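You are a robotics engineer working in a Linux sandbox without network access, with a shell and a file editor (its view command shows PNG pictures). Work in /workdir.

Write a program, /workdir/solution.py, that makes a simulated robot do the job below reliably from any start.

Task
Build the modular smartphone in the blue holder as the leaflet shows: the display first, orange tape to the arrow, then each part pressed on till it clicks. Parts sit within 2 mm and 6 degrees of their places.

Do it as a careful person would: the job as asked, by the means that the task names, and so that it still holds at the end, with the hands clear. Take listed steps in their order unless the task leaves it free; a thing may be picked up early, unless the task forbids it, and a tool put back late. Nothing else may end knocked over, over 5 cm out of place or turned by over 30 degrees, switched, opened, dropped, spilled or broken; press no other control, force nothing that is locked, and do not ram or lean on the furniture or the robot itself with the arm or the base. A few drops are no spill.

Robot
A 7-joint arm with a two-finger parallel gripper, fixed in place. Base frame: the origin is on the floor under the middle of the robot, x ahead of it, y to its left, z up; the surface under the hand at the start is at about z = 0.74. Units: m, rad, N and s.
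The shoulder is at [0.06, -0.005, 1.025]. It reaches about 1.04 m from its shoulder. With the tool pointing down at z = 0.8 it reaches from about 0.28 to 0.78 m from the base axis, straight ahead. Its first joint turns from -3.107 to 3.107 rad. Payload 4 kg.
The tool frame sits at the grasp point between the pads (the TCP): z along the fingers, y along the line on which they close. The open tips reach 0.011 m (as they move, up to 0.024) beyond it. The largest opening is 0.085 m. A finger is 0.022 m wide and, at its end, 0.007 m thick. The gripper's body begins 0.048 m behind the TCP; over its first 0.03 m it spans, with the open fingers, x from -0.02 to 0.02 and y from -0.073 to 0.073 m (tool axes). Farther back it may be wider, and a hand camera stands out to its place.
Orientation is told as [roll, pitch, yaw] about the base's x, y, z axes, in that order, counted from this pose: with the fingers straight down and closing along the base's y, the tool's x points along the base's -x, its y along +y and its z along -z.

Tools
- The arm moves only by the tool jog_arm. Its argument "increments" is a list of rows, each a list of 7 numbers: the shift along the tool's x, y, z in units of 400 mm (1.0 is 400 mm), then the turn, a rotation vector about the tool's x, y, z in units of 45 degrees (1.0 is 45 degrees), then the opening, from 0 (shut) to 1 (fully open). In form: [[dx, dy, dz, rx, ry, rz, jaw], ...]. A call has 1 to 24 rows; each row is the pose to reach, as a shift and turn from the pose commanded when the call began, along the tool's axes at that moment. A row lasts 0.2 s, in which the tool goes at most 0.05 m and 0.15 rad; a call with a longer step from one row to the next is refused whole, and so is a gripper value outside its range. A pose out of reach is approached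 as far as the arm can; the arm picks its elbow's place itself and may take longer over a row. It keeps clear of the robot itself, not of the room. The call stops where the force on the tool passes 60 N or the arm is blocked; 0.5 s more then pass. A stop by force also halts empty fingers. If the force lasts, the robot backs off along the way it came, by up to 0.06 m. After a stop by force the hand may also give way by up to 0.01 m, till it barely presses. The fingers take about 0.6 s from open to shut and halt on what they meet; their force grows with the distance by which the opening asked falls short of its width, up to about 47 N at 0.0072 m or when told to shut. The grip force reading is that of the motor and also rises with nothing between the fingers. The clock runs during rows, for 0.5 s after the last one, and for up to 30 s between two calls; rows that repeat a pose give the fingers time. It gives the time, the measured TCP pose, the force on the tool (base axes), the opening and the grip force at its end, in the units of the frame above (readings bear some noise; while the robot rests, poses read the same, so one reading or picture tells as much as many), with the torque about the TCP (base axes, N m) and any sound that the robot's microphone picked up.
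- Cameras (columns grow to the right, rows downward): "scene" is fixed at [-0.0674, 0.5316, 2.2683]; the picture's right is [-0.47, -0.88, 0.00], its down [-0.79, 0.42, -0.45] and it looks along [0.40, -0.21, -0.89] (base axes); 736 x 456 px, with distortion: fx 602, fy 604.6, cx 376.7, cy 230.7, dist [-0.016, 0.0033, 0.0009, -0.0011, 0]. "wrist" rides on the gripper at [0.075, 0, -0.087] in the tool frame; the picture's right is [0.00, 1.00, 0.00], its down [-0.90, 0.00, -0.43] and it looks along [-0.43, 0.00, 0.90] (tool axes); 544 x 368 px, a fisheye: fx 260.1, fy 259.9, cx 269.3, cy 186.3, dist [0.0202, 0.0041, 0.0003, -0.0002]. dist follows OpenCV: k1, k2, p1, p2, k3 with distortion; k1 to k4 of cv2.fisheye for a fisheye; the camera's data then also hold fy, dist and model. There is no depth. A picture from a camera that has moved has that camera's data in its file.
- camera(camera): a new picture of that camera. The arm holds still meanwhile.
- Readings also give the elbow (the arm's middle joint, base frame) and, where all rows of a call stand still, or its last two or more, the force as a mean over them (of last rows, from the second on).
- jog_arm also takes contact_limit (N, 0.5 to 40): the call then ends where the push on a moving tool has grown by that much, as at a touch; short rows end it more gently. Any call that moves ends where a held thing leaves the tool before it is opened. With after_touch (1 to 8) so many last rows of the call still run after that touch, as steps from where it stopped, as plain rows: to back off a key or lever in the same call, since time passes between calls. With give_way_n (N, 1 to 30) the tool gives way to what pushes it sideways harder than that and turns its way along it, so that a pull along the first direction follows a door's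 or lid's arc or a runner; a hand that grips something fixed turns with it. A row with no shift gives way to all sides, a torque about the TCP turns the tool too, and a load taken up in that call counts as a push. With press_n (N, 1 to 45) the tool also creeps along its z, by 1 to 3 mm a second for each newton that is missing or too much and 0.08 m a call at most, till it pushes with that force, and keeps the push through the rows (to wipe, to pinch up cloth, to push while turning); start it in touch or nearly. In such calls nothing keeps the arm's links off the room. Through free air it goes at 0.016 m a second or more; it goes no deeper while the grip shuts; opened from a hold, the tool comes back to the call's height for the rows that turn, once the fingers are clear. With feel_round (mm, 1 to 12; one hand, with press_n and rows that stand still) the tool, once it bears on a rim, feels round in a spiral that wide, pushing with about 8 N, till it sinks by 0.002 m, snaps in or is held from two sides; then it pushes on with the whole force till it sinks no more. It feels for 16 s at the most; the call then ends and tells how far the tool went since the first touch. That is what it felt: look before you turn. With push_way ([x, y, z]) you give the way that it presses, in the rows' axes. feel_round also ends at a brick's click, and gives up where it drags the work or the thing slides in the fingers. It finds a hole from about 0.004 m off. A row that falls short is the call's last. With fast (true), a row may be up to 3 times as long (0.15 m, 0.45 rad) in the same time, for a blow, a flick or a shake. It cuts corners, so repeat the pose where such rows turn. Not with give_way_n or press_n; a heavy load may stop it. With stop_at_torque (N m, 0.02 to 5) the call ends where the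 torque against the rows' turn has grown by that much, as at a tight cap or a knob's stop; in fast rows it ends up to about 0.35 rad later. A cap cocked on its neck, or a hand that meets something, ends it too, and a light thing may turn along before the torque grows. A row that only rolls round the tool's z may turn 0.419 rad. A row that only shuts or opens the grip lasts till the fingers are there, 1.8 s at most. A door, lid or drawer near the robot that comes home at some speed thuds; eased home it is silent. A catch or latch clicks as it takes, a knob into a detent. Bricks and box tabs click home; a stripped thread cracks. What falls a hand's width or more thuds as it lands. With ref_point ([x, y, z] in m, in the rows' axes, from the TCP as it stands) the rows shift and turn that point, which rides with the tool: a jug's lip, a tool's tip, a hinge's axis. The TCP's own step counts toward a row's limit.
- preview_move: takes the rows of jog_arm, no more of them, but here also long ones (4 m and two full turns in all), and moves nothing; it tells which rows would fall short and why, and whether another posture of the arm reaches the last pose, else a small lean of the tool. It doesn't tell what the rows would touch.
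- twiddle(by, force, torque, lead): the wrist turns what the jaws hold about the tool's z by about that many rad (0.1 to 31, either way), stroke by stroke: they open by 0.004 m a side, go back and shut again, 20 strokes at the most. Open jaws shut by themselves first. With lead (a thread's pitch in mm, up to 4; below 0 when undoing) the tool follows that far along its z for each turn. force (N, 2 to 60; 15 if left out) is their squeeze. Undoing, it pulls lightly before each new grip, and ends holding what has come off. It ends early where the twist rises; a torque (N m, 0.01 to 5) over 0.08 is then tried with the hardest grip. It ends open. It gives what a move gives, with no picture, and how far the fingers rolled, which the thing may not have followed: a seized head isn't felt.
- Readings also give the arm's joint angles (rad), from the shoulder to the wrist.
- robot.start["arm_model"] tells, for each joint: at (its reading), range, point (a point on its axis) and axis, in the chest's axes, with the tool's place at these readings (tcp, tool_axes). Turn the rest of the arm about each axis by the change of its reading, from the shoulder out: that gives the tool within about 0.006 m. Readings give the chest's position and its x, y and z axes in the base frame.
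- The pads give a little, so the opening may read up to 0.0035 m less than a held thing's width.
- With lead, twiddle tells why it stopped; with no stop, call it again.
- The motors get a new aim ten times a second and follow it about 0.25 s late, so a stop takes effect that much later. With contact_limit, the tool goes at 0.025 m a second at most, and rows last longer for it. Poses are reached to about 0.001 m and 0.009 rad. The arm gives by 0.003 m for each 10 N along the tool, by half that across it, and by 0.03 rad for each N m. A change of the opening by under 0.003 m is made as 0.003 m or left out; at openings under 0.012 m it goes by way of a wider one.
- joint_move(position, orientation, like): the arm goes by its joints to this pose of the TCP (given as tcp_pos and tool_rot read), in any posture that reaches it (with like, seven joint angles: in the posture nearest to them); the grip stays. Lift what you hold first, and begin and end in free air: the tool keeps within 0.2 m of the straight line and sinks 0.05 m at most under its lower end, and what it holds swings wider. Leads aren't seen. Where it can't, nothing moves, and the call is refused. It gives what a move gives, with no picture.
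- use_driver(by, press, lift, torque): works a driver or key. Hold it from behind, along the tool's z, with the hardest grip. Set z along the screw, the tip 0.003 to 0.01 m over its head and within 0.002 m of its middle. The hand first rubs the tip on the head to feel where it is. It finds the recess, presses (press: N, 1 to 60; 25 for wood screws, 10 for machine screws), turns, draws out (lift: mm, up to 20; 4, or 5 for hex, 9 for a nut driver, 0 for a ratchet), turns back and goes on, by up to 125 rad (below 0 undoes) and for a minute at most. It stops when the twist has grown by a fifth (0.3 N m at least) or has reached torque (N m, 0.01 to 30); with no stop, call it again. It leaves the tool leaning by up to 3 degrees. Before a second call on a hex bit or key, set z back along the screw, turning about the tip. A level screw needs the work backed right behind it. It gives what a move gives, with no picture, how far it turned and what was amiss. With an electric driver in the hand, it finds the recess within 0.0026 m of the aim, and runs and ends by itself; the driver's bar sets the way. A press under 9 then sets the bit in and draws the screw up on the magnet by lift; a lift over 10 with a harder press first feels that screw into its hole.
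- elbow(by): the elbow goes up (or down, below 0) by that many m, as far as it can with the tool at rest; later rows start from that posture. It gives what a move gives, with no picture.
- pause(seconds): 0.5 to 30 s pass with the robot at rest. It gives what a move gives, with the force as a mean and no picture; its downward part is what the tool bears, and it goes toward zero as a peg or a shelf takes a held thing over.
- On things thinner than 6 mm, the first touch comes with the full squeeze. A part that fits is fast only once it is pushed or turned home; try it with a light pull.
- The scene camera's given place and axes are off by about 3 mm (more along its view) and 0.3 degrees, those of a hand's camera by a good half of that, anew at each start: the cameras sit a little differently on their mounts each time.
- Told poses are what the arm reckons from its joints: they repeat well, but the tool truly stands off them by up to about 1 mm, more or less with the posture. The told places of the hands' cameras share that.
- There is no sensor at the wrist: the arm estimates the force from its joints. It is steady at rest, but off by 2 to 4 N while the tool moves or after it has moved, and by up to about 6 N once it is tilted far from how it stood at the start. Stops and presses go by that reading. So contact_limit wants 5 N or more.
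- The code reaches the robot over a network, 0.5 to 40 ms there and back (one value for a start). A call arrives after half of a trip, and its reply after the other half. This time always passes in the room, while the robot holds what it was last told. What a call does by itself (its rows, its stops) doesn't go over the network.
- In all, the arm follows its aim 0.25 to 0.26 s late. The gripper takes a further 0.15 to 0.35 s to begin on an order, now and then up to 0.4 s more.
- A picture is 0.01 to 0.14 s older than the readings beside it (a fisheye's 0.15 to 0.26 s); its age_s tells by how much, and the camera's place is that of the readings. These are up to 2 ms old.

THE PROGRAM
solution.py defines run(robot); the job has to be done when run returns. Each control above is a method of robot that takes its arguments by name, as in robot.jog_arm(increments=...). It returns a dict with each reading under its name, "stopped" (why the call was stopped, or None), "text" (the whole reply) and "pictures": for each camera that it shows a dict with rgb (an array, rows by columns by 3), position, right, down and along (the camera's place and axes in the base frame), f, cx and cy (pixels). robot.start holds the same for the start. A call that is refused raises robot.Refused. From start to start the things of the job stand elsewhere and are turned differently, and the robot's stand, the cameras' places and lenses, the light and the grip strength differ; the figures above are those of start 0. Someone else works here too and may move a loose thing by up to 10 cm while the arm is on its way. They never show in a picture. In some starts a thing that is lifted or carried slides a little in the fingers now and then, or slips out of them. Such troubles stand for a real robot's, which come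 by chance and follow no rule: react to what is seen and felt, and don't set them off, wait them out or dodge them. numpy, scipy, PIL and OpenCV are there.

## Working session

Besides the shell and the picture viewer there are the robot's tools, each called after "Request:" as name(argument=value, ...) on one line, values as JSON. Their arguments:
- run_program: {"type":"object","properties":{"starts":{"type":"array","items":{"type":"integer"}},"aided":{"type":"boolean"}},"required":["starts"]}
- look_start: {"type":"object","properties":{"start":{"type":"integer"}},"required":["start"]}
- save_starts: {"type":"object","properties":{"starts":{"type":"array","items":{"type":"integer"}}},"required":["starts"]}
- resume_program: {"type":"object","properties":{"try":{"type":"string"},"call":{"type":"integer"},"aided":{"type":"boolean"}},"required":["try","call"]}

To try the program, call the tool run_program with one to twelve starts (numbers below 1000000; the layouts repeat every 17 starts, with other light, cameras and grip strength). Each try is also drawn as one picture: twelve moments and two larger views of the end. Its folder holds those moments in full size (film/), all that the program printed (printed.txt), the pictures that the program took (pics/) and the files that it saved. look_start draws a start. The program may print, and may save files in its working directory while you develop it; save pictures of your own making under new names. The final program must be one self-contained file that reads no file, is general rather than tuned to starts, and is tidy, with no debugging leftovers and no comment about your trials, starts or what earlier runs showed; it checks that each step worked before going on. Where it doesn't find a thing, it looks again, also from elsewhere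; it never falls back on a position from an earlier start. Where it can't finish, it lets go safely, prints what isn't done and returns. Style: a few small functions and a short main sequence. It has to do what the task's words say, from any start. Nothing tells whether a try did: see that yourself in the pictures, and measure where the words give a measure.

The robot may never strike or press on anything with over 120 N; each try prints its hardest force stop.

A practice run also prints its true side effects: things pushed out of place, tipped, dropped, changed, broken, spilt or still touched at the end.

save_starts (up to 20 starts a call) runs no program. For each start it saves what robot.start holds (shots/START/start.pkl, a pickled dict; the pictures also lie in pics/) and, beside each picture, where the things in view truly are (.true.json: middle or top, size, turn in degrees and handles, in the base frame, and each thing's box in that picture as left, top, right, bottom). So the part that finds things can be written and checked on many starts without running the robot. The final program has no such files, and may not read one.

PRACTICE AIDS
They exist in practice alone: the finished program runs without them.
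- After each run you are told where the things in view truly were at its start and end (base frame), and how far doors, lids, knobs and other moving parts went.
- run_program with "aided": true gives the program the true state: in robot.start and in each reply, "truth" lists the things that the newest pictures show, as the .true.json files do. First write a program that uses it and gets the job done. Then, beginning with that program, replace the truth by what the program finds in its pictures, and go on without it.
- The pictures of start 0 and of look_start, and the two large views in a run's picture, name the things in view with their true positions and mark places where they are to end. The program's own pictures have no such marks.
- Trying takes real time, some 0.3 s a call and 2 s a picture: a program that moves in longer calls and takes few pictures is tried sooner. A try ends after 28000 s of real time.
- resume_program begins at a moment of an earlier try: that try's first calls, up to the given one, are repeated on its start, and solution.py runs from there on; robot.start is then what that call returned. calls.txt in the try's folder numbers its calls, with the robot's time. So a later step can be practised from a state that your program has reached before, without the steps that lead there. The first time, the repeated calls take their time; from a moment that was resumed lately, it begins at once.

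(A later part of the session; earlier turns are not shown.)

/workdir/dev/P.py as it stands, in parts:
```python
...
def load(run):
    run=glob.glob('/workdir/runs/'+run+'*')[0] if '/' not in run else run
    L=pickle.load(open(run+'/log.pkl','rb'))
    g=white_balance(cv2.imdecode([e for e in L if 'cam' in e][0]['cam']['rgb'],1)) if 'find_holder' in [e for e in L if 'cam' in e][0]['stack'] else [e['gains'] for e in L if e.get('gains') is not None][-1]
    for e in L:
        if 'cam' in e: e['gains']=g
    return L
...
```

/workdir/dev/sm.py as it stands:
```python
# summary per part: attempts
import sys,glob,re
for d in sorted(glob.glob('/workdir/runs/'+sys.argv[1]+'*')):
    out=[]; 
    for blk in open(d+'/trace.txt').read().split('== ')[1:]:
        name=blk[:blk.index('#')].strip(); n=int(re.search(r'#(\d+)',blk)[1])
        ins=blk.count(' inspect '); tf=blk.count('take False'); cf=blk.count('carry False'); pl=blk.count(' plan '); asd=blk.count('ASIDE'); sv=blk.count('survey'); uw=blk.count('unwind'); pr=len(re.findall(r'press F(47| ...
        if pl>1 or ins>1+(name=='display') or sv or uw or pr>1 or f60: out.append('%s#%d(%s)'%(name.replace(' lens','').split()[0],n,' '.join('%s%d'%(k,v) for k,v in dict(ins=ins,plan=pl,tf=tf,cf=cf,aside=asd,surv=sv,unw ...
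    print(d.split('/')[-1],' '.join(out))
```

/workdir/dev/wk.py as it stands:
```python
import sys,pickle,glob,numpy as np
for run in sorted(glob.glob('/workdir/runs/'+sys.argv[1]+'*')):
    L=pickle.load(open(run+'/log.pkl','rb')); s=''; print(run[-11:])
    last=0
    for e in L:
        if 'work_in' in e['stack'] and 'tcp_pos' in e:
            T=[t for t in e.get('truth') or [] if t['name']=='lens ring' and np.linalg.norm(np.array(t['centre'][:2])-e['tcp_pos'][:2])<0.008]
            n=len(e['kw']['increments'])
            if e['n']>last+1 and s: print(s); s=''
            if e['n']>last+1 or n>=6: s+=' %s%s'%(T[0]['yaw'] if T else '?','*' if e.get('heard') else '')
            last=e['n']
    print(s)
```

Request:
run_program(starts=[58,59,60,64,65,69,70,61], aided=true)

```text
start 58: the program ran to its end; ended at 1408 s after 1185 calls; force stops 0; side effects: none; picture: runs/050_start58/film.png
truly, at the start (base frame, m): display module middle [0.478, 0.381, 0.753], turned -88.0 degrees; core frame middle [0.573, 0.385, 0.754], turned -88.0 degrees; speaker module middle [0.487, -0.005, 0.755], turned -90.0 degrees; charging port module middle [0.487, -0.057, 0.755], turned -90.0 degrees; vibration motor middle [0.487, -0.109, 0.755], turned -90.0 degrees; module bracket middle [0.662, -0.161, 0.754], turned -90.0 degrees; logic board middle [0.483, 0.267, 0.753], turned -88.0 degrees; processor shield middle [0.487, -0.161, 0.754], turned -90.0 degrees; radio shield middle [0.542, -0.005, 0.754], turned -90.0 degrees; sim holder middle [0.542, -0.057, 0.754], turned -90.0 degrees; wide camera middle [0.542, -0.109, 0.754], turned -90.0 degrees; zoom camera middle [0.542, -0.161, 0.754], turned -90.0 degrees; earpiece module middle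 [0.597, -0.005, 0.754], turned -90.0 degrees; slim battery middle [0.578, 0.271, 0.755], turned -88.0 degrees; charging coil middle [0.673, 0.275, 0.754], turned -88.0 degrees; teal back shell middle [0.668, 0.389, 0.755], turned -88.0 degrees
truly, at the end (base frame, m): display module middle [0.585, 0.145, 0.757], turned -90.0 degrees; core frame middle [0.585, 0.145, 0.761], turned -90.0 degrees; teal back shell middle [0.585, 0.145, 0.766], turned -90.0 degrees; camera bezel middle [0.594, 0.09, 0.773], turned -90.0 degrees; lens ring middle [0.586, 0.09, 0.776], turned -87.0 degrees; lens ring middle [0.602, 0.09, 0.776], turned -121.0 degrees; module parts board middle [0.582, -0.083, 0.748], turned -90.0 degrees; phone leaflet middle [0.839, 0.145, 0.873], turned -90.0 degrees; housing parts board middle [0.575, 0.345, 0.749], turned -88.0 degrees; spares board middle [0.56, -0.325, 0.749], turned -90.0 degrees
calls 1185 snaps 20 pops 2 last second lens ring real 1407 cpu 121

start 59: the program ran to its end; ended at 1512 s after 1282 calls; force stops 0; side effects: none; picture: runs/050_start59/film.png
truly, at the start (base frame, m): display module middle [0.485, 0.348, 0.753], turned -92.0 degrees; core frame middle [0.58, 0.345, 0.754], turned -92.0 degrees; speaker module middle [0.453, -0.067, 0.755], turned -80.0 degrees; charging port module middle [0.462, -0.118, 0.755], turned -80.0 degrees; vibration motor middle [0.471, -0.17, 0.755], turned -80.0 degrees; module bracket middle [0.652, -0.19, 0.754], turned -80.0 degrees; logic board middle [0.482, 0.234, 0.753], turned -92.0 degrees; processor shield middle [0.48, -0.221, 0.754], turned -80.0 degrees; radio shield middle [0.507, -0.058, 0.754], turned -80.0 degrees; sim holder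 middle [0.516, -0.109, 0.754], turned -80.0 degrees; wide camera middle [0.525, -0.16, 0.754], turned -80.0 degrees; zoom camera middle [0.534, -0.211, 0.754], turned -80.0 degrees; earpiece module middle [0.561, -0.048, 0.754], turned -80.0 degrees; slim battery middle [0.577, 0.231, 0.755], turned -92.0 degrees; charging coil middle [0.672, 0.229, 0.754], turned -92.0 degrees; teal back shell middle [0.675, 0.343, 0.755], turned -92.0 degrees
truly, at the end (base frame, m): display module middle [0.585, 0.095, 0.757], turned -90.0 degrees; core frame middle [0.585, 0.095, 0.761], turned -90.0 degrees; teal back shell middle [0.585, 0.095, 0.766], turned -90.0 degrees; camera bezel middle [0.594, 0.04, 0.773], turned -90.0 degrees; lens ring middle [0.586, 0.04, 0.776], turned -131.0 degrees; lens ring middle [0.602, 0.04, 0.776], turned 3.0 degrees; module parts board middle [0.56, -0.127, 0.748], turned -80.0 degrees; phone leaflet middle [0.842, 0.104, 0.873], turned -91.0 degrees; housing parts board middle [0.579, 0.305, 0.749], turned -92.0 degrees; spares board middle [0.56, -0.375, 0.749], turned -90.0 degrees
calls 1282 snaps 19 pops 1 last second lens ring real 1424 cpu 121

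start 60: the program ran to its end; ended at 1575 s after 1252 calls; force stops 0; side effects: none; picture: runs/050_start60/film.png
truly, at the start (base frame, m): display module middle [0.535, 0.336, 0.753], turned -91.0 degrees; core frame middle [0.63, 0.335, 0.754], turned -91.0 degrees; speaker module middle [0.54, -0.041, 0.755], turned -83.0 degrees; charging port module middle [0.546, -0.093, 0.755], turned -83.0 degrees; vibration motor middle [0.552, -0.145, 0.755], turned -83.0 degrees; module bracket middle [0.732, -0.175, 0.754], turned -83.0 degrees; logic board middle [0.533, 0.222, 0.753], turned -91.0 degrees; processor shield middle [0.559, -0.196, 0.754], turned -83.0 degrees; sim holder middle [0.601, -0.086, 0.754], turned -83.0 degrees; wide camera middle [0.607, -0.138, 0.754], turned -83.0 degrees; zoom camera middle [0.613, -0.189, 0.754], turned -83.0 degrees; earpiece module middle [0.649, -0.028, 0.754], turned -83.0 degrees; slim battery middle [0.628, 0.221, 0.755], turned -91.0 degrees; charging coil middle [0.723, 0.219, 0.754], turned -91.0 degrees; teal back shell middle [0.725, 0.333, 0.755], turned -91.0 degrees; camera bezel middle [0.723, -0.097, 0.754], turned -83.0 degrees
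truly, at the end (base frame, m): display module middle [0.685, 0.095, 0.757], turned -90.0 degrees; core frame middle [0.685, 0.095, 0.761], turned -90.0 degrees; teal back shell middle [0.685, 0.095, 0.766], turned -90.0 degrees; camera bezel middle [0.694, 0.04, 0.773], turned -90.0 degrees; lens ring middle [0.686, 0.04, 0.776], turned -37.0 degrees; lens ring middle [0.702, 0.04, 0.776], turned 43.0 degrees; module parts board middle [0.643, -0.107, 0.748], turned -83.0 degrees; phone leaflet middle [0.914, 0.141, 0.873], turned -86.0 degrees; housing parts board middle [0.629, 0.295, 0.749], turned -91.0 degrees; spares board middle [0.66, -0.375, 0.749], turned -90.0 degrees
calls 1252 snaps 18 pops 0 last second lens ring real 1590 cpu 125

start 64: the program ran to its end; ended at 1553 s after 1276 calls; force stops 1, the hardest at 60 N; side effects: none; picture: runs/050_start64/film.png
truly, at the start (base frame, m): display module middle [0.473, 0.333, 0.753], turned -90.0 degrees; core frame middle [0.568, 0.333, 0.754], turned -90.0 degrees; speaker module middle [0.438, -0.037, 0.755], turned -87.0 degrees; charging port module middle [0.441, -0.089, 0.755], turned -87.0 degrees; vibration motor middle [0.443, -0.141, 0.755], turned -87.0 degrees; module bracket middle [0.62, -0.185, 0.754], turned -87.0 degrees; logic board middle [0.472, 0.219, 0.753], turned -90.0 degrees; processor shield middle [0.445, -0.193, 0.754], turned -87.0 degrees; radio shield middle [0.493, -0.035, 0.754], turned -87.0 degrees; sim holder middle [0.496, -0.087, 0.754], turned -87.0 degrees; wide camera middle [0.498, -0.139, 0.754], turned -87.0 degrees; zoom camera middle [0.5, -0.191, 0.754], turned -87.0 degrees; earpiece module middle [0.548, -0.032, 0.754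], turned -87.0 degrees; slim battery middle [0.567, 0.219, 0.755], turned -90.0 degrees; charging coil middle [0.662, 0.218, 0.754], turned -90.0 degrees; teal back shell middle [0.663, 0.332, 0.755], turned -90.0 degrees
truly, at the end (base frame, m): display module middle [0.585, 0.095, 0.757], turned -90.0 degrees; core frame middle [0.585, 0.095, 0.761], turned -90.0 degrees; teal back shell middle [0.585, 0.095, 0.766], turned -90.0 degrees; camera bezel middle [0.594, 0.04, 0.773], turned -90.0 degrees; lens ring middle [0.586, 0.04, 0.776], turned 1.0 degrees; lens ring middle [0.602, 0.04, 0.776], turned -179.0 degrees; module parts board middle [0.537, -0.111, 0.748], turned -87.0 degrees; phone leaflet middle [0.831, 0.04, 0.873], turned -91.0 degrees; housing parts board middle [0.568, 0.294, 0.749], turned -90.0 degrees; spares board middle [0.56, -0.375, 0.749], turned -90.0 degrees
calls 1276 snaps 18 pops 0 last second lens ring real 1725 cpu 115

start 65: the program ran to its end; ended at 2087 s after 1479 calls; force stops 1, the hardest at 60 N; side effects: none; picture: runs/050_start65/film.png
truly, at the start (base frame, m): display module middle [0.515, 0.447, 0.753], turned -90.0 degrees; core frame middle [0.61, 0.447, 0.754], turned -90.0 degrees; speaker module middle [0.539, 0.092, 0.755], turned -108.0 degrees; charging port module middle [0.523, 0.042, 0.755], turned -108.0 degrees; vibration motor middle [0.507, -0.007, 0.755], turned -108.0 degrees; module bracket middle [0.657, -0.111, 0.754], turned -108.0 degrees; logic board middle [0.515, 0.333, 0.753], turned -90.0 degrees; processor shield middle [0.491, -0.057, 0.754], turned -108.0 degrees; sim holder middle [0.575, 0.025, 0.754], turned -108.0 degrees; wide camera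 middle [0.559, -0.024, 0.754], turned -108.0 degrees; zoom camera middle [0.543, -0.074, 0.754], turned -108.0 degrees; earpiece module middle [0.644, 0.057, 0.754], turned -108.0 degrees; slim battery middle [0.61, 0.333, 0.755], turned -90.0 degrees; charging coil middle [0.705, 0.333, 0.754], turned -90.0 degrees; teal back shell middle [0.705, 0.447, 0.755], turned -90.0 degrees; camera bezel middle [0.681, -0.037, 0.754], turned -108.0 degrees
truly, at the end (base frame, m): display module middle [0.635, 0.195, 0.757], turned -90.0 degrees; core frame middle [0.635, 0.195, 0.761], turned -90.0 degrees; teal back shell middle [0.635, 0.195, 0.766], turned -90.0 degrees; camera bezel middle [0.644, 0.14, 0.773], turned -89.0 degrees; lens ring middle [0.652, 0.14, 0.776], turned 142.0 degrees; lens ring middle [0.636, 0.14, 0.776], turned -140.0 degrees; module parts board middle [0.605, -0.012, 0.748], turned -108.0 degrees; phone leaflet middle [0.883, 0.175, 0.873], turned -89.0 degrees; housing parts board middle [0.61, 0.407, 0.749], turned -90.0 degrees; spares board middle [0.61, -0.275, 0.749], turned -90.0 degrees
calls 1479 snaps 18 pops 0 last second lens ring real 2128 cpu 482

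start 69: the program ran to its end; ended at 1419 s after 1171 calls; force stops 0; side effects: none; picture: runs/050_start69/film.png
truly, at the start (base frame, m): display module middle [0.468, 0.382, 0.753], turned -89.0 degrees; core frame middle [0.563, 0.383, 0.754], turned -89.0 degrees; speaker module middle [0.458, 0.006, 0.755], turned -82.0 degrees; charging port module middle [0.465, -0.046, 0.755], turned -82.0 degrees; vibration motor middle [0.472, -0.097, 0.755], turned -82.0 degrees; module bracket middle [0.653, -0.124, 0.754], turned -82.0 degrees; logic board middle [0.47, 0.268, 0.753], turned -89.0 degrees; processor shield middle [0.48, -0.149, 0.754], turned -82.0 degrees; sim holder middle [0.52, -0.038, 0.754], turned -82.0 degrees; wide camera middle [0.527, -0.09, 0.754], turned -82.0 degrees; zoom camera middle [0.534, -0.141, 0.754], turned -82.0 degrees; earpiece module middle [0.567, 0.021, 0.754], turned -82.0 degrees; slim battery middle [0.565, 0.269, 0.755], turned -89.0 degrees; charging coil middle [0.66, 0.271, 0.754], turned -89.0 degrees; teal back shell middle [0.658, 0.385, 0.755], turned -89.0 degrees; camera bezel middle [0.642, -0.047, 0.754], turned -82.0 degrees
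truly, at the end (base frame, m): display module middle [0.585, 0.145, 0.757], turned -90.0 degrees; core frame middle [0.585, 0.145, 0.761], turned -90.0 degrees; teal back shell middle [0.585, 0.145, 0.766], turned -90.0 degrees; camera bezel middle [0.594, 0.09, 0.773], turned -90.0 degrees; lens ring middle [0.586, 0.09, 0.776], turned 141.0 degrees; lens ring middle [0.602, 0.09, 0.776], turned -41.0 degrees; module parts board middle [0.563, -0.058, 0.748], turned -82.0 degrees; phone leaflet middle [0.836, 0.205, 0.873], turned -87.0 degrees; housing parts board middle [0.563, 0.343, 0.749], turned -89.0 degrees; spares board middle [0.56, -0.325, 0.749], turned -90.0 degrees
calls 1171 snaps 18 pops 0 last second lens ring real 1340 cpu 108

start 70: the program ran to its end; ended at 1113 s after 578 calls; force stops 0; side effects: none; picture: runs/050_start70/film.png
truly, at the start (base frame, m): display module middle [0.556, 0.301, 0.753], turned -90.0 degrees; core frame middle [0.651, 0.301, 0.754], turned -90.0 degrees; speaker module middle [0.527, -0.106, 0.755], turned -90.0 degrees; charging port module middle [0.526, -0.158, 0.755], turned -90.0 degrees; vibration motor middle [0.526, -0.21, 0.755], turned -90.0 degrees; module bracket middle [0.701, -0.262, 0.754], turned -90.0 degrees; logic board middle [0.556, 0.187, 0.753], turned -90.0 degrees; processor shield middle [0.526, -0.262, 0.754], turned -90.0 degrees; radio shield middle [0.582, -0.106, 0.754], turned -90.0 degrees; sim holder middle [0.581, -0.158, 0.754], turned -90.0 degrees; wide camera middle [0.581, -0.21, 0.754], turned -90.0 degrees; zoom camera middle [0.581, -0.262, 0.754], turned -90.0 degrees; earpiece module middle [0.637, -0.106, 0.754], turned -90.0 degrees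; slim battery middle [0.651, 0.187, 0.755], turned -90.0 degrees; charging coil middle [0.746, 0.186, 0.754], turned -90.0 degrees; teal back shell middle [0.746, 0.3, 0.755], turned -90.0 degrees
truly, at the end (base frame, m): display module middle [0.595, 0.21, 0.754], turned -92.0 degrees; core frame middle [0.637, 0.301, 0.754], turned -91.0 degrees; speaker module middle [0.527, -0.106, 0.755], turned -90.0 degrees; charging port module middle [0.526, -0.158, 0.755], turned -90.0 degrees; logic board middle [0.548, 0.186, 0.753], turned -86.0 degrees; processor shield middle [0.526, -0.262, 0.754], turned -90.0 degrees; sim holder middle [0.581, -0.158, 0.754], turned -90.0 degrees; slim battery middle [0.612, 0.195, 0.752], turned -91.0 degrees; charging coil middle [0.738, 0.185, 0.754], turned -91.0 degrees; teal back shell middle [0.74, 0.298, 0.755], turned -91.0 degrees; housing parts board middle [0.644, 0.26, 0.749], turned -91.0 degrees; direction pad middle [0.58, 0.445, 0.753], turned -90.0 degrees; pink game button middle [0.635, 0.445, 0.753], turned -90.0 degrees; teal thumb cap middle [0.69, 0.445, 0.751], turned -90.0 degrees; module parts board middle [0.621, -0.184, 0.748], turned -90.0 degrees; phone leaflet middle [0.928, 0.101, 0.873], turned -91.0 degrees
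EXC ^^^^
  File "solution.py", line 1279, in call
    if ST['n']>2600 or ST['n']-ST.get('n0',0)>(1300 if 'ring' in str(ST['part']) else 500): raise RuntimeError('cap')
                                                                                            ^^^^^^^^^^^^^^^^^^^^^^^^^
RuntimeError: cap

calls 578 snaps 0 pops 0 last display real 1265 cpu 457

start 61: the program ran to its end; ended at 1268 s after 1053 calls; force stops 0; side effects: none; picture: runs/050_start61/film.png
truly, at the start (base frame, m): display module middle [0.565, 0.397, 0.753], turned -90.0 degrees; core frame middle [0.66, 0.397, 0.754], turned -90.0 degrees; speaker module middle [0.539, 0.031, 0.755], turned -90.0 degrees; charging port module middle [0.54, -0.021, 0.755], turned -90.0 degrees; vibration motor middle [0.54, -0.073, 0.755], turned -90.0 degrees; module bracket middle [0.716, -0.123, 0.754], turned -90.0 degrees; logic board middle [0.565, 0.283, 0.753], turned -90.0 degrees; processor shield middle [0.541, -0.125, 0.754], turned -90.0 degrees; radio shield middle [0.594, 0.032, 0.754], turned -90.0 degrees; sim holder middle [0.595, -0.02, 0.754], turned -90.0 degrees; wide camera middle [0.595, -0.072, 0.754], turned -90.0 degrees; zoom camera middle [0.596, -0.124, 0.754], turned -90.0 degrees; slim battery middle [0.66, 0.283, 0.755], turned -90.0 degrees; charging coil middle [0.755, 0.283, 0.754], turned -90.0 degrees; teal back shell middle [0.755, 0.397, 0.755], turned -90.0 degrees; camera bezel middle [0.715, -0.045, 0.754], turned -90.0 degrees
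truly, at the end (base frame, m): display module middle [0.685, 0.145, 0.757], turned -90.0 degrees; core frame middle [0.685, 0.145, 0.761], turned -90.0 degrees; teal back shell middle [0.685, 0.145, 0.766], turned -90.0 degrees; camera bezel middle [0.694, 0.09, 0.773], turned -90.0 degrees; lens ring middle [0.702, 0.09, 0.776], turned -83.0 degrees; lens ring middle [0.686, 0.089, 0.777], turned 93.0 degrees; module parts board middle [0.635, -0.047, 0.748], turned -90.0 degrees; phone leaflet middle [0.933, 0.158, 0.873], turned -92.0 degrees; housing parts board middle [0.66, 0.357, 0.749], turned -90.0 degrees; spares board middle [0.66, -0.325, 0.749], turned -90.0 degrees
calls 1053 snaps 19 pops 1 last second lens ring real 1241 cpu 107
```

```bash
cd /workdir && python dev/sm.py 050 | cut -c1-300; python dev/wk.py 050 | cut -c1-130; cut -c1-250 runs/050_start70/trace.txt | head -40
```

```text
050_start58 battery#647(ins5 plan3 cf1 hard5) first#1009(ins2 plan1) second#1092(ins2 plan1)
050_start59 display#81(ins4 plan2 cf1) logic#392(ins2 plan1 unw1 hard1) processor#557(ins2 plan1 hard1) battery#767(ins2 plan2 cf1 hard1) first#991(ins2 plan1) second#1077(ins12 plan1 surv1 unw1)
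050_start60 logic#360(ins2 plan1 hard1) first#858(ins7 plan5 aside3 unw1) second#1165(ins2 plan1)
050_start61 logic#368(ins2 plan1 unw1 hard1) battery#697(ins2 plan1 hard2) first#904(ins2 plan1) second#978(ins2 plan1)
050_start64 core#123(ins1 plan1 hard1 F601) logic#366(ins2 plan1 hard1) first#864(ins4 plan2) second#1012(ins6 plan3)
050_start65 core#127(ins2 plan2 cf1 hard1) module#326(ins25 plan16 tf13 cf1 aside7 hard1 F601) first#1308(ins2 plan1) second#1390(ins3 plan1)
050_start69 logic#368(ins1 plan1 unw1 hard1) first#883(ins5 plan4 aside3) second#1088(ins2 plan1)
050_start70 display#77(ins26 plan15 tf11 cf3 aside8)
050_start58
 -151.0 -144.0 -138.0 -133.0 -121.0*
 -114.0 -108.0 -102.0 -95.0 -87.0*
050_start59
 ? ? ? ? ? ? ? ? ?*
 ? ? ?*
050_start60
 ? ? ? ? ? ? ? ? ? ? ? ? ? ? ?
 ? ? ? ? ? ? ? ? ? ? ? ? ? ?*
 ? ?*
050_start61
 -100.0 -93.0 -81.0*
 61.0 69.0 75.0 81.0 87.0 96.0*
050_start64
 ? ? ? ? ? ? ? ? ? ? ? ? ? ? ?
 ? ? ? ? ? ? ? ? ? ? ? ? ? ? ?
 ? ? ? ? ? ? ? ? ? ? ? ? ? ? ?
 ? ? ? ? ? ? ? ? ?*
050_start65
 ? ? ? ? ? ?*
 ? ? ? ?*
050_start69
 ? ? ? ?*
 ? ? ?*
050_start70

   unwind #0
   press F7 -> -0.3 | [0.2 0.1 -0.3]3 [0.2 0.2 -0.3]6 [0.2 0.2 -0.3]9 [0.1 0.1 -0.2]1
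  calibrate [684.6  45.9 755.6] y-90.0 t0 mount [-1.8 -0.5 -0.9] [-0.31, 0.17, -0.09]
   unwind #60
  survey 
== display #77 t=96
   inspect #77 at [556. 302. 753.] -> 0.82 [556.1 302.4 753.2] y-90.5 t0 err [0.1 1.4 0.2] y-0.5 (tilt 0)
   plan [556, 302, 769]@[0, 270] -> [685, 46, 773]@[0, 270] w60 
   take True e [ 0.6 -0.5  1.1] w 59.8 F 26
     #103 install/carry t=129 stopped in row 8: the held thing left the tool; the commanded pose is now the measured one  [616.1 181.3 791.9] [0.7, 0.0, 1.8]
   carry False w 55.1 F 0
    rival_mark 0.14
   inspect #105 at [616. 182. 775.] -> 0.44 [614.5 210.3 754.4] y-87.7 t0 err [ 2.5  0.3 -1.6] y-0.7 (tilt 12)
    rival_mark 0.14
   inspect #114 at [614. 210. 754.] -> 0.43 [614.8 210.4 754.9] y-87.6 t0 err [ 2.8  0.4 -1.1] y-0.6 (tilt 12)
   plan [615, 212, 773]@[15, 272] -> [685, 47, 775]@[15, 270] w60 
     #133 install/take t=176 stopped in row 3: the held thing left the tool; the commanded pose is now the measured one  [618.  211.9 778.8] [-1.3, -0.6, 2.2]
   take False e [2.9 0.8 6. ] w 56.1 F 0
    rival_mark 0.00
   inspect #135 at [615. 210. 755.] -> 0.51 [601.8 209.7 753.9] y-91.4 t15 err [-0.2  0.7 -0.1] y0.6 (tilt 15)
   plan [602, 211, 766]@[17, 269] -> [576, 47, 762]@[17, 231] w60 ASIDE
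     #150 install/take t=226 stopped in row 15: the force on the tool changed by as much as was asked; the commanded pose now lies on the row's line, as far along as the tool got  [603.3 210.9 777.1] [-0.9, -0.7, 2.5]
    press F5 -> 13.1 | [0.9 0.1 13.5]3 [0.5 -0.1 13.3]6 [0.3 -0.3 13.1]8 [-0. -0.6 13.7]2
   take False e [ 0.4  0.1 13.7] w 56.4 F 1
    rival_mark 0.00
   inspect #164 at [602. 210. 754.] -> 0.50 [601.1 209.8 754. ] y-91.2 t15 err [0.1 0.8 0. ] y-0.2 (tilt 15)
    rival_mark 0.11
   inspect #173 at [601. 210. 754.] -> 0.49 [600.8 209.8 753.6] y-91.2 t165 err [-0.2  0.8 -0.4] y-0.2 (tilt 15)
   plan [599, 136, 764]@[57, 269] -> [553, 64, 876]@[-47, 321] w60 ASIDE
    press F5 -> -2.5 | [-0.6 0.5 0.6]5 [0. -0.1 -0.5]4 [0.1 -0.1 -2.5]4 [0.1 -0.1 -2.4]4
   take False e [ 0.  -0.1 -0.1] w 56.8 F 2
    rival_mark 0.00
   inspect #199 at [601. 210. 754.] -> 0.53 [601.4 210.9 753.9] y-93.0 t15 err [-0.6  0.9 -0.1] y-0.0 (tilt 15)
   plan [602, 213, 766]@[17, 267] -> [576, 47, 762]@[17, 231] w60 ASIDE
     #217 install/take t=386 stopped in row 14: the force on the tool changed by as much as was asked; the commanded pose now lies on the row's line, as far along as the tool got  [602.3 211.7 777. ] [0.0, -1.7, 2.6]
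    press F5 -> 13.0 | [0.4 -0.1 13.2]3 [0.5 0. 13. ]5 [-0. -0.1 13. ]8 [-0. -0.2 13.6]2
   take False e [ 0.7  0.3 14.2] w 56.4 F 0
    rival_mark 0.00
   inspect #232 at [601. 211. 754.] -> 0.48 [600.4 211.3 753.8] y-91.3 t15 err [-0.6  1.3 -0.2] y-0.3 (tilt 15)
    rival_mark 0.05
```

View /workdir/runs/050_start70/film.png

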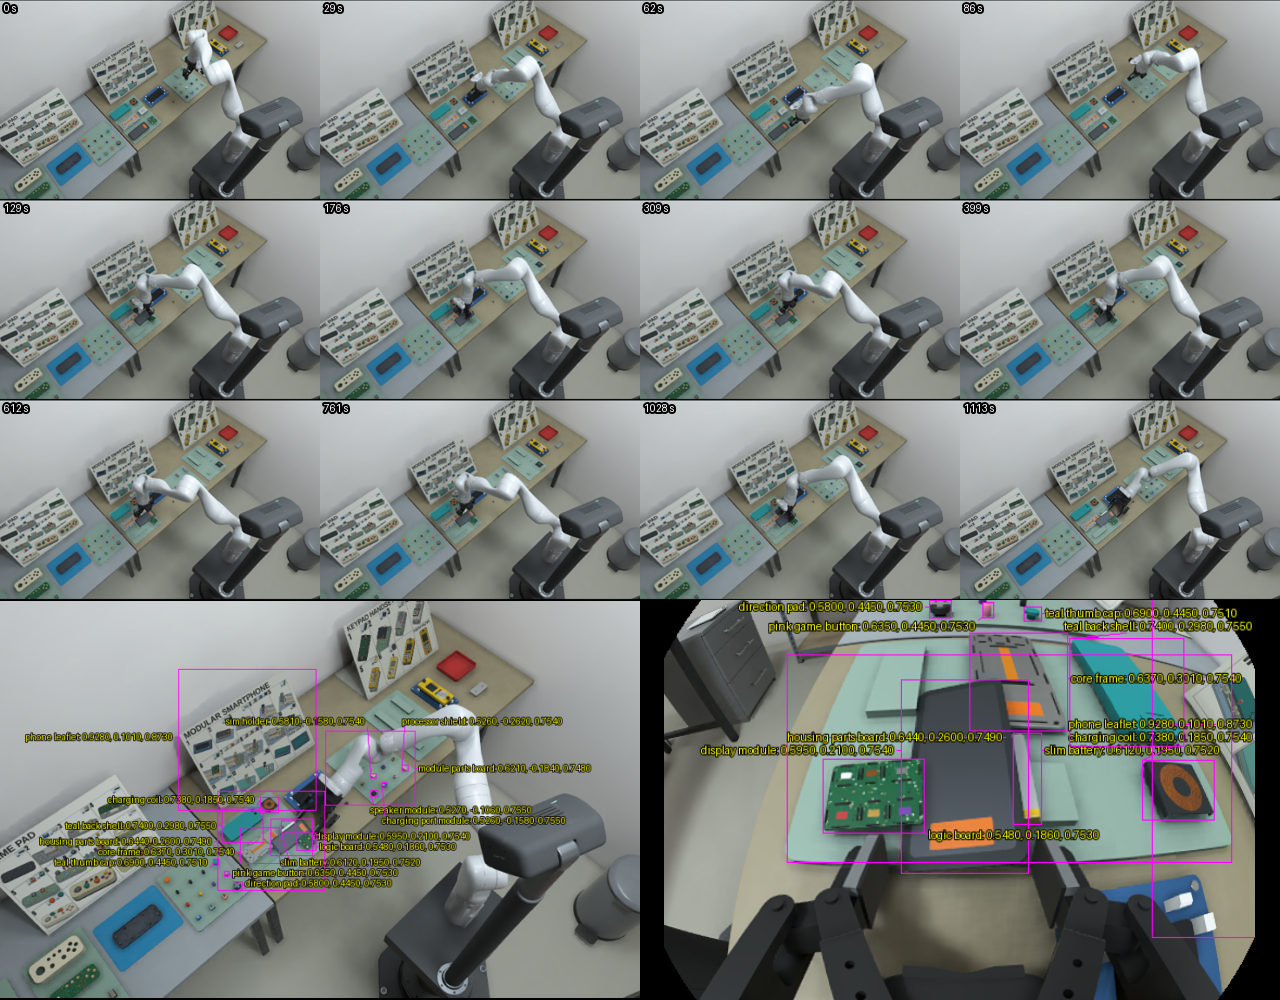

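```bash
cd /workdir && cat > dev/slips.py <<'EOF'
import sys,pickle,glob,numpy as np,re
np.set_printoptions(suppress=True,precision=0,linewidth=220)
NAMES=dict(zip(['display','core frame','vibration motor','charging port','speaker','module bracket','logic board','SIM holder','radio shield','processor shield','earpiece','zoom camera','wide camera','battery','charging coil','back shell','camera bezel','first lens ring','second lens ring'],['display module','core frame','vibration motor','charging port module','speaker module','module bracket','logic board','sim holder','radio shield','processor shield','earpiece module','zoom camera','wide camera','slim battery','charging coil','teal back shell','camera bezel','lens ring','lens ring']))
for pat in sys.argv[1:]:
  for run in sorted(glob.glob('/workdir/runs/'+pat+'*')):
    try: L=pickle.load(open(run+'/log.pkl','rb'))
    except Exception: continue
    n=0; out=[]
    for i,e in enumerate(L):
        if 'carry' in e['stack'] and 'carry' not in L[i-1]['stack']: t0=L[i-1]['time_s']; p0=np.array(L[i-1]['tcp_pos']); n+=1; done=False; k=0
        if 'carry' in e['stack'] and not done:
            k+=1
            if 'left the tool' in str(e.get('stopped')) or e['grasp_force']<4:
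                done=True; T=[t for q in L[i:i+12] if 'cam' in q for t in q.get('truth') or [] if t['name']==NAMES.get(e['part'])]
                t=min(T,key=lambda t:np.linalg.norm(np.array(t['centre'])-e['tcp_pos'])) if T else None
                out.append('   %s carry#%d call%d dt%.1f d%.0f z%.0f -> %s'%(e['part'],n,k,e['time_s']-t0,np.linalg.norm(np.array(e['tcp_pos'])-p0)*1e3,e['tcp_pos'][2]*1e3,t and (t['centre'],t['tilt'])))
    print(run[-11:],n,'carries'); 
    if out: print('\n'.join(out))
EOF
python dev/slips.py 03[0-8] 046 050 | awk '/carries/{h=$0;next}{if(h!=""){printf "%s\n",h;h=""};print}' | cut -c1-120;  python dev/slips.py 03[0-8] 046 050 | grep -c carries
```

```text
031_start32 33 carries
   speaker carry#5 call2 dt2.2 d65 z799 -> ([0.401, -0.065, 0.748], 0)
031_start35 32 carries
   logic board carry#7 call1 dt1.1 d21 z795 -> ([0.464, 0.268, 0.753], 0)
   logic board carry#8 call1 dt1.2 d20 z794 -> ([0.466, 0.269, 0.753], 0)
046_start55 27 carries
   battery carry#14 call2 dt3.0 d128 z800 -> ([0.626, 0.189, 0.772], 13)
050_start58 21 carries
   battery carry#14 call2 dt2.9 d119 z798 -> ([0.58, 0.158, 0.766], 3)
050_start59 21 carries
   display carry#1 call2 dt2.3 d81 z793 -> ([0.5, 0.31, 0.755], 1)
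   battery carry#15 call1 dt1.1 d22 z798 -> ([0.578, 0.234, 0.755], 0)
050_start65 22 carries
   core frame carry#2 call1 dt1.2 d23 z793 -> ([0.609, 0.447, 0.754], 0)
   module bracket carry#7 call2 dt5.1 d319 z800 -> ([0.642, 0.176, 0.763], 2)
050_start70 3 carries
   display carry#1 call2 dt2.9 d136 z792 -> ([0.612, 0.21, 0.756], 12)
   display carry#2 call1 dt1.1 d12 z783 -> ([0.599, 0.21, 0.753], 13)
   display carry#3 call1 dt1.1 d13 z783 -> ([0.596, 0.211, 0.754], 14)
35
```

```bash
cd /workdir && sed -n '/== module br/,/== logic/p' runs/050_start65/trace.txt | grep -v rival | cut -c1-170 | sed 's/the commanded pose.*got//; s/the commanded pose is now the measured one//' | head -75
```

```text
== module bracket #326 t=398
   inspect #326 at [ 656. -113.  751.] -> 0.74 [ 656.2 -112.2  755.7] y71.7 t0 err [-0.8 -1.2  1.7] y-0.3 (tilt 0)
   plan [656, -112, 777]@[0, 162] -> [634, 247, 788]@[0, 180] w18 
   take True e [ 0.   0.1 -0.2] w 17.9 F 36
     #349 install/carry t=437 stopped in row 17: the held thing left the tool;   [639.2 205.9 799.9] [-1.1, 0.7, -1.0]
   carry False w 6.0 F 0
   inspect #351 at [639. 205. 779.] -> 0.51 [647.3 211.5 758.7] y-0.2 t0 err [ 5.3 35.5 -4.3] y-80.2 (tilt 2)
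   plan [647, 212, 781]@[0, 270] -> [634, 247, 789]@[0, 180] w18 
     #370 install/take t=483 stopped in row 1: the held thing left the tool;   [655.8 212.2 785.7] [1.0, 1.0, 0.2]
   take False e [7.8 0.1 5. ] w 9.6 F 0
   inspect #372 at [647. 212. 759.] -> 0.50 [646.9 211.5 757.9] y-0.4 t0 err [ 3.9 35.5 -5.1] y-78.4 (tilt 2)
   plan [647, 211, 780]@[0, 270] -> [634, 247, 789]@[0, 180] w18 
     #394 install/take t=527 stopped in row 1: the held thing left the tool;   [656.2 211.9 785.6] [2.0, 0.8, 0.0]
   take False e [ 8.6 -0.2  5.7] w 8.3 F 1
   inspect #396 at [647. 211. 758.] -> 0.49 [647.6 211.5 759.4] y-0.1 t0 err [ 3.6 35.5 -3.6] y-77.1 (tilt 2)
   inspect #405 at [648. 211. 759.] -> 0.48 [647.1 211.4 758.1] y179.9 t0 err [ 3.1 35.4 -4.9] y-77.1 (tilt 2)
   plan [647, 211, 776]@[0, 180] -> [524, 193, 761]@[0, 248] w54 ASIDE
     #424 install/take t=586 stopped in row 5: the force on the tool changed by as much as was asked; the commanded pose now lies on the row's line, as far along as the t
   take False e [ 1.1 -0.   9. ] w 61.1 F 0
   inspect #426 at [647. 211. 758.] -> 0.52 [647.4 211.5 758.9] y-0.0 t0 err [ 3.4 34.5 -4.1] y-76.0 (tilt 2)
   plan [647, 211, 781]@[0, 90] -> [634, 247, 789]@[0, 180] w18 
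     #442 install/take t=626 stopped in row 3: the held thing left the tool;   [655.5 212.1 786.6] [-0.1, -0.4, -1.2]
   take False e [ 7.5 -0.   5.7] w 12.5 F 0
   inspect #444 at [647. 211. 759.] -> 0.48 [647.3 211.5 758.9] y-179.7 t0 err [ 2.3 34.5 -4.1] y-74.7 (tilt 2)
   inspect #453 at [647. 211. 759.] -> 0.48 [655.5 213.7 763.1] y-0.0 t17 err [10.5 36.7  0.1] y-75.0 (tilt 2)
   plan [655, 214, 778]@[0, 179] -> [524, 193, 761]@[0, 248] w54 ASIDE
     #472 install/take t=687 stopped in row 13: the force on the tool changed by as much as was asked; the commanded pose now lies on the row's line, as far along as the 
   take False e [ 0.8  6.8 10. ] w 46.3 F 6
   inspect #479 at [655. 214. 763.] -> 0.42 [660.1 211.8 765.7] y172.9 t138 err [14.1 32.8  2.7] y-79.1 (tilt 2)
   inspect #488 at [660. 212. 766.] -> 0.48 [658.3 212.2 765.4] y-0.2 t0 err [12.3 33.2  2.4] y-72.2 (tilt 2)
   plan [658, 212, 787]@[0, 270] -> [634, 247, 789]@[0, 180] w18 
   take False e [-0.1 -0.3  0.9] w 9.6 F 0
   inspect #517 at [658. 212. 765.] -> 0.48 [654.8 213.1 761.7] y-0.1 t25 err [ 8.8 34.1 -1.3] y-72.1 (tilt 2)
   inspect #526 at [655. 213. 762.] -> 0.46 [655.6 211.6 763.4] y0.3 t21 err [ 9.6 32.6  0.4] y-71.7 (tilt 2)
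   plan [656, 212, 777]@[0, 182] -> [524, 193, 761]@[0, 248] w54 ASIDE
     #540 install/take t=810 stopped in row 14: the force on the tool changed by as much as was asked; the commanded pose now lies on the row's line, as far along as the 
   take False e [-0.  7. 11.] w 46.8 F 5
   inspect #546 at [656. 212. 763.] -> 0.40 [660.2 212.9 764.9] y175.4 t133 err [13.2 33.9  1.9] y-75.6 (tilt 2)
   inspect #555 at [660. 213. 765.] -> 0.50 [658.5 212.6 766. ] y-179.9 t0 err [11.5 33.6  3. ] y-70.9 (tilt 2)
   plan [658, 213, 788]@[0, 90] -> [634, 247, 789]@[0, 180] w18 
   take False e [-0.2 -0.2  0. ] w 9.6 F 0
   inspect #576 at [658. 213. 766.] -> 0.49 [655.6 213.9 763.6] y-180.0 t23 err [ 8.6 34.9  0.6] y-71.0 (tilt 2)
   inspect #585 at [656. 214. 764.] -> 0.46 [664.8 209.1 758.5] y151.6 t90 err [17.8 30.1 -4.5] y80.6 (tilt 2)
   plan [672, 209, 770]@[0, 180] -> [519, 196, 760]@[57, 158] w54 ASIDE
     #598 install/take t=931 stopped in row 15: the force on the tool changed by as much as was asked; the commanded pose now lies on the row's line, as far along as the 
     #601 install/take t=934 stopped in row 2: the force on the tool passed its limit at 60 N (the readings are from after the stop); the commanded pose is now the measur
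   take False e [-0.8  0.7  4.9] w 45.5 F 0
   inspect #603 at [665. 209. 759.] -> 0.51 [650.7 176.5 764. ] y38.4 t6 err [-0.3 -1.5  1. ] y0.4 (tilt 7)
   inspect #612 at [651. 176. 764.] -> 0.55 [650.7 176.3 763.9] y38.5 t6 err [-0.3 -1.7  0.9] y0.5 (tilt 7)
   plan [651, 176, 783]@[0, 128] -> [634, 247, 786]@[0, 180] w18 
     #627 install/take t=989 stopped in row 5: the force on the tool changed by as much as was asked; the commanded pose now lies on the row's line, as far along as the t
   take False e [2.  0.2 6.2] w 10.4 F 1
   inspect #634 at [651. 176. 764.] -> 0.61 [656.8 178.4 763.3] y-137.2 t12 err [-0.2 -1.6  1.3] y-0.2 (tilt 13)
   plan [657, 178, 776]@[0, 221] -> [524, 193, 761]@[0, 248] w54 ASIDE
     #651 install/take t=1038 stopped in row 16: the force on the tool changed by as much as was asked; the commanded pose now lies on the row's line, as far along as the
   take False e [2.7 2.  5.4] w 46.0 F 2
   inspect #658 at [657. 178. 763.] -> 0.47 [654.2 145.7 757.1] y179.6 t0 err [-23.8 -38.3   3.1] y-81.4 (tilt 26)
   inspect #667 at [654. 146. 757.] -> 0.47 [654.2 147.8 757.8] y178.9 t0 err [-25.8 -37.2   4.8] y88.9 (tilt 25)
   plan [654, 148, 780]@[0, 269] -> [634, 247, 789]@[0, 180] w18 
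   take False e [1.9 0.5 4.7] w 10.9 F 2
   inspect #689 at [654. 148. 758.] -> 0.64 [679.7 184.4 754.1] y-89.6 t26 err [-0.3 -1.6  0.1] y-0.6 (tilt 25)
   inspect #698 at [680. 184. 754.] -> 0.65 [679.5 184.4 754.3] y90.9 t25 err [-0.5 -1.6  0.3] y-0.1 (tilt 25)
   plan [680, 184, 761]@[0, 271] -> [524, 193, 761]@[0, 248] w54 ASIDE
     #714 install/take t=1173 stopped in row 15: the force on the tool changed by as much as was asked; the commanded pose now lies on the row's line, as far along as the
   take False e [-4.3  0.2 19.9] w 48.1 F 11
   inspect #720 at [680. 184. 754.] -> 0.64 [679.5 184.6 753.9] y91.0 t25 err [-0.5 -1.4 -0.1] y0.0 (tilt 25)
   plan [680, 185, 765]@[0, 181] -> [524, 193, 765]@[0, 248] w18 ASIDE
     #734 install/take t=1219 stopped in row 5: the force on the tool changed by as much as was asked; the commanded pose now lies on the row's line, as far along as the 
   take True e [ 1.4 -1.1  7.3] w 17.9 F 43
   carry True w 17.9 F 43
   press F4 -> -0.8 | [-0.3 -0.2 1.1]0 [0.1 0. 0. ]-1 [-0. -0.1 -0.8]0 [-0. -0.1 -0.8]0
   inspect #757 at [524. 193. 754.] -> 0.79 [523.4 191.2 742.8] y158.4 t0 err [-0.6 -1.8  0.8] y-0.6 (tilt 0)
   plan [523, 191, 765]@[0, 248] -> [634, 247, 789]@[0, 180] w18 
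    press F5 -> -0.9 | [0.5 -0.1 -0.8]2 [0.4 -0.1 -0.9]3 [0.4 -0.1 -0.9]5 [-0.2 -0.5 -0.7]0
   take True e [ 0.1 -0.4 -0.8] w 17.9 F 36
```

```bash
cd /workdir && f(){ sed -n "/== $2/,/== $3/p" runs/050_start$1/trace.txt | grep -v rival | sed 's/the commanded pose.*got//; s/the commanded pose is now the measured one//' | cut -c1-170; }; f 58 battery charging; f 61 battery charging;  f 61 second xxx; f 64 core vibr; f 59 second xxx
```

```text
== battery #647 t=780
   inspect #647 at [578. 270. 756.] -> 0.85 [578.3 269.9 754.8] y-87.7 t0 err [ 0.3 -1.1 -0.2] y0.3 (tilt 0)
   plan [578, 270, 776]@[0, 272] -> [586, 154, 784]@[0, 270] w42 
   take True e [ 0.1 -0.2  0.2] w 42.0 F 46
     #670 install/carry t=809 stopped in row 7: the held thing left the tool;   [585.8 153.7 798. ] [0.9, -0.1, 1.4]
   carry False w 30.9 F 0
   inspect #672 at [586. 153. 777.] -> 0.48 [580.1 157.3 765.6] y-90.0 t3 err [ 0.1 -0.7 -0.4] y0.0 (tilt 3)
   inspect #681 at [580. 157. 766.] -> 0.52 [580.  157.4 765.5] y-90.1 t3 err [ 0.  -0.6 -0.5] y-0.1 (tilt 3)
   plan [580, 157, 784]@[0, 270] -> [586, 154, 782]@[0, 270] w42 
   take True e [-0.1 -0.8  0.7] w 42.0 F 46
   carry True w 42.0 F 46
    press F5 -> 2.0 | [0.2 0.1 2.3]2 [0.3 -0.  2.2]4 [0.2 -0.  2. ]7 [0.2 -0.1 2.4]1
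     #725 install/put_in/press t=876  snap [585.7 153.9 784.4] [-2.2, -0.3, 40.2]
     #727 install/put_in/press t=879  pop [585.9 153.3 785. ] [0.1, 0.0, 0.7]
    press F47 -> 1.2 | [0.3 0.1 1.3]36 [0.2 0.1 1.2]40 [0.2 0.1 1.2]40 [0.4 -0.5 1.8]0
   inspect #729 at [586. 154. 764.] -> 0.63 [586.2 153.8 765.6] y-90.2 t0 err [ 0.2 -1.2  0.6] y-0.2 (tilt 0)
    press F6 -> 1.4 | [0.1 -0.  1.5]4 [-0. -0.1 1.5]5 [-0.1 -0.  1.4]7 [-0.2 -0.1 1.6]1
     #754 install/press_home/press t=911  snap [585.3 154.5 791.9] [-1.6, 1.1, 11.8]
     #756 install/press_home/press t=913  pop [585.  154.7 792.3] [-0.3, 1.3, 4.1]
    press F50 -> 1.0 | [0.1 -0.1 1.5]6 [-0.2 -0.1 1.1]11 [-0.6 -0.1 1. ]12 [-0.5 0.1 1.5]4
    press F6 -> -0.0 | [-0.2 -0.1 -0. ]3 [-0.3 -0.1 -0. ]6 [-0.3 -0.1 -0. ]7 [-0.3 -0.1 0.2]0
    press F50 -> -0.7 | [-0.3 -0.2 -0.7]47 [-0.3 -0.2 -0.7]48 [-0.3 -0.2 -0.7]51 [0.2 -0. -0. ]2
    press F6 -> -0.1 | [0.4 0.1 0.1]3 [0.3 0.1 -0. ]5 [0.3 0.1 -0.1]8 [-0.2 0.1 0.1]1
    press F50 -> -0.7 | [0.1 0.1 -0.7]48 [0.1 0.1 -0.7]51 [0.1 0.1 -0.7]52 [0.4 0.2 0.1]4
   inspect #814 at [586. 154. 766.] -> 0.61 [586.1 154.1 765.4] y-90.3 t0 err [ 0.1 -0.9  0.4] y-0.3 (tilt 0)
   plan [586, 154, 786]@[0, 270] -> [586, 154, 784]@[0, 270] w42 
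   take True e [-0.1  0.1  1.5] w 42.0 F 46
   carry True w 42.0 F 46
    press F5 -> 1.7 | [-0. -0.1 2. ]1 [0.2 0. 1.8]3 [0.4 0. 1.7]7 [0.1 0.2 1.9]1
     #846 install/put_in/press t=1006  snap [585.3 154.7 786.9] [-1.0, -0.4, 15.2]
    press F47 -> 0.9 | [0.3 0.2 1.6]10 [-0.2 0.  0.9]15 [-0.2 0.  0.9]15 [-0.2 0.  0.9]1
== charging coil #850 t=1012
== battery #697 t=827
   inspect #697 at [661. 282. 755.] -> 0.81 [660.6 282.1 755. ] y-90.1 t0 err [ 0.6 -0.9 -0. ] y-0.1 (tilt 0)
   plan [661, 282, 776]@[0, 270] -> [686, 154, 785]@[0, 270] w42 
   take True e [-0.1  0.3 -0.3] w 42.0 F 50
   carry True w 42.0 F 50
    press F5 -> 1.8 | [0.1 -0.4 2.3]0 [0.1 -0.3 1.9]1 [0.3 -0.4 1.8]5 [-0.2 -0.2 2. ]0
     #736 install/put_in/press t=869  snap [685.4 154.7 784.4] [-2.8, -0.5, 22.5]
     #738 install/put_in/press t=872  pop [685.2 155.  785.4] [0.6, 2.0, 2.4]
    press F47 -> 0.2 | [0.5 -0.4 0.2]18 [0.4 -0.4 0.2]22 [0.2 -0.7 0.2]22 [0.2 -0.1 1.2]2
   inspect #740 at [686. 154. 764.] -> 0.60 [685.8 154.6 765.8] y-89.9 t0 err [ 0.8 -0.4  0.8] y0.1 (tilt 0)
    press F6 -> 1.2 | [0.4 0. 1.4]5 [-0.1 -0.2 1.4]6 [-0.2 -0.2 1.2]8 [-0. -0.2 1.4]2
     #768 install/press_home/press t=906  snap [685.3 154.8 791.2] [-0.4, 0.9, 11.3]
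    press F50 -> 0.3 | [0.8 -0.2 1.6]7 [0.3 0. 0.3]11 [0.3 0. 0.3]11 [0.2 -0.1 0.4]2
== charging coil #771 t=909
== second lens ring #978 t=1171
   inspect #978 at [ 751. -147.  745.] -> 0.52 [ 748.7 -147.8  747.6] y-26.5 t0 err [ 0.7 -0.8  0.6] y84.5 (tilt 0)
   plan [747, -148, 770]@[0, 189] -> [685, 89, 798]@[0, 180] w14 
    press F5 -> -1.0 | [0.1 -0.4 -0.9]3 [0.1 -0.4 -0.9]4 [0.2 -0.5 -1. ]6 [-0.2 -0.2 -0.9]1
   take True e [-0.2  0.  -1.1] w 13.2 F 42
   carry True w 13.2 F 42
    press F5 -> 0.8 | [0.2 -0.3 0.8]3 [0.1 -0.3 0.8]4 [0.1 -0.3 0.8]7 [0.2 -0.2 0.9]1
   inspect #1014 at [687.  89. 776.] -> 0.69 [686.8  88.6 777.4] y-80.9 t0 err [ 0.8 -0.4  0.4] y38.1 (tilt 0)
   measure_bezel [0.2 0.3 0. ]
    press F6 -> 1.1 | [0.1 -0.1 1.3]2 [0.1 -0.1 1.2]4 [0.1 -0.1 1.1]6 [-0. -0.1 1.4]1
     #1049 install/press_home/work_in t=1262  snap [686.7  90.2 801.7] [1.1, 2.1, 38.0]
    work_in strokes 5 snaps 19 | [0.3 0.3 0.5]37 [0.5 0.3 0.5]37 [0.5 0.7 -0.2]38 [(94.0, 6, 0.777)]
== core frame #123 t=155
   inspect #123 at [568. 333. 754.] -> 0.75 [568.2 332.4 754.2] y-90.3 t0 err [ 0.2 -0.6  0.2] y-0.3 (tilt 0)
   plan [568, 332, 769]@[0, 270] -> [586, 95, 775]@[0, 270] w60 
   take True e [ 0.3 -0.3  0.1] w 60.0 F 16
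   carry True w 60.0 F 16
    press F5 -> 1.0 | [0.2 0.2 1.5]3 [0.1 0.1 1.5]4 [0. 0. 1.]7 [-0.4 -0.1 1.2]0
     press F6 -> 1.0 | [0.5 -0.1 1.1]3 [0.4 0.2 1. ]6 [0.3 0.3 1. ]7 [-0.8 -0.1 1.2]0
     #183 put_in/press_home/press t=230 stopped in row 2: the force on the tool passed its limit at 60 N (the readings are from after the stop);  snap [585.   94.7 784.7]
     press F50 -> -0.2 | [-0.1 0.3 0.2]36 [-0.2 0.3 0.1]39 [-0.1 0.2 0.1]42 [-0.1 -0.3 -0.2]1
== vibration motor #184 t=231
== second lens ring #1077 t=1288
   inspect #1077 at [ 516. -129.  745.] -> 0.00 
   inspect #1086 at [ 663. -313.  745.] -> 0.00 
   inspect #1095 at [ 457. -313.  745.] -> 0.00 
   inspect #1104 at [ 577. -315.  745.] -> 0.00 
   inspect #1113 at [ 620. -315.  745.] -> 0.00 
   inspect #1122 at [ 516. -129.  745.] -> 0.00 
   inspect #1131 at [ 663. -313.  745.] -> 0.00 
   inspect #1140 at [ 457. -313.  745.] -> 0.00 
   inspect #1149 at [ 577. -315.  745.] -> 0.00 
   inspect #1158 at [ 620. -315.  745.] -> 0.00 
    unwind #1185
   survey 
   inspect #1202 at [ 581. -120.  745.] -> 0.60 [ 582.  -120.9  747.4] y-160.8 t0 
   plan [582, -121, 770]@[0, 279] -> [586, 39, 798]@[0, 180] w14 
    press F5 -> -0.7 | [0.3 -0.1 -0.7]3 [0.4 -0.1 -0.7]5 [0.5 -0.1 -0.7]7 [0.1 0. -0.6]1
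   take True e [ 0.3  0.2 -0.8] w 13.6 F 40
   carry True w 13.6 F 40
    press F5 -> 1.1 | [0.2 -0.2 1.2]3 [0.3 -0.2 1.1]5 [0.2 -0.2 1.1]8 [0.1 -0.1 1.2]4
   inspect #1245 at [586.  39. 776.] -> 0.70 [585.3  38.6 777.3] y90.8 t0 
   measure_bezel [0.2 0.2 0. ]
    press F6 -> 1.3 | [0. -0.2 1.6]3 [0.1 -0.2 1.4]5 [0.1 -0.3 1.3]8 [-0.2 -0.2 1.7]2
     #1278 install/press_home/work_in t=1505  snap [585.9  39.5 801.3] [0.9, -1.1, 34.8]
    work_in strokes 2 snaps 19 | [-0.3 -0.5 0.3]35 [-0.3 -0.2 -0.4]34 []
```

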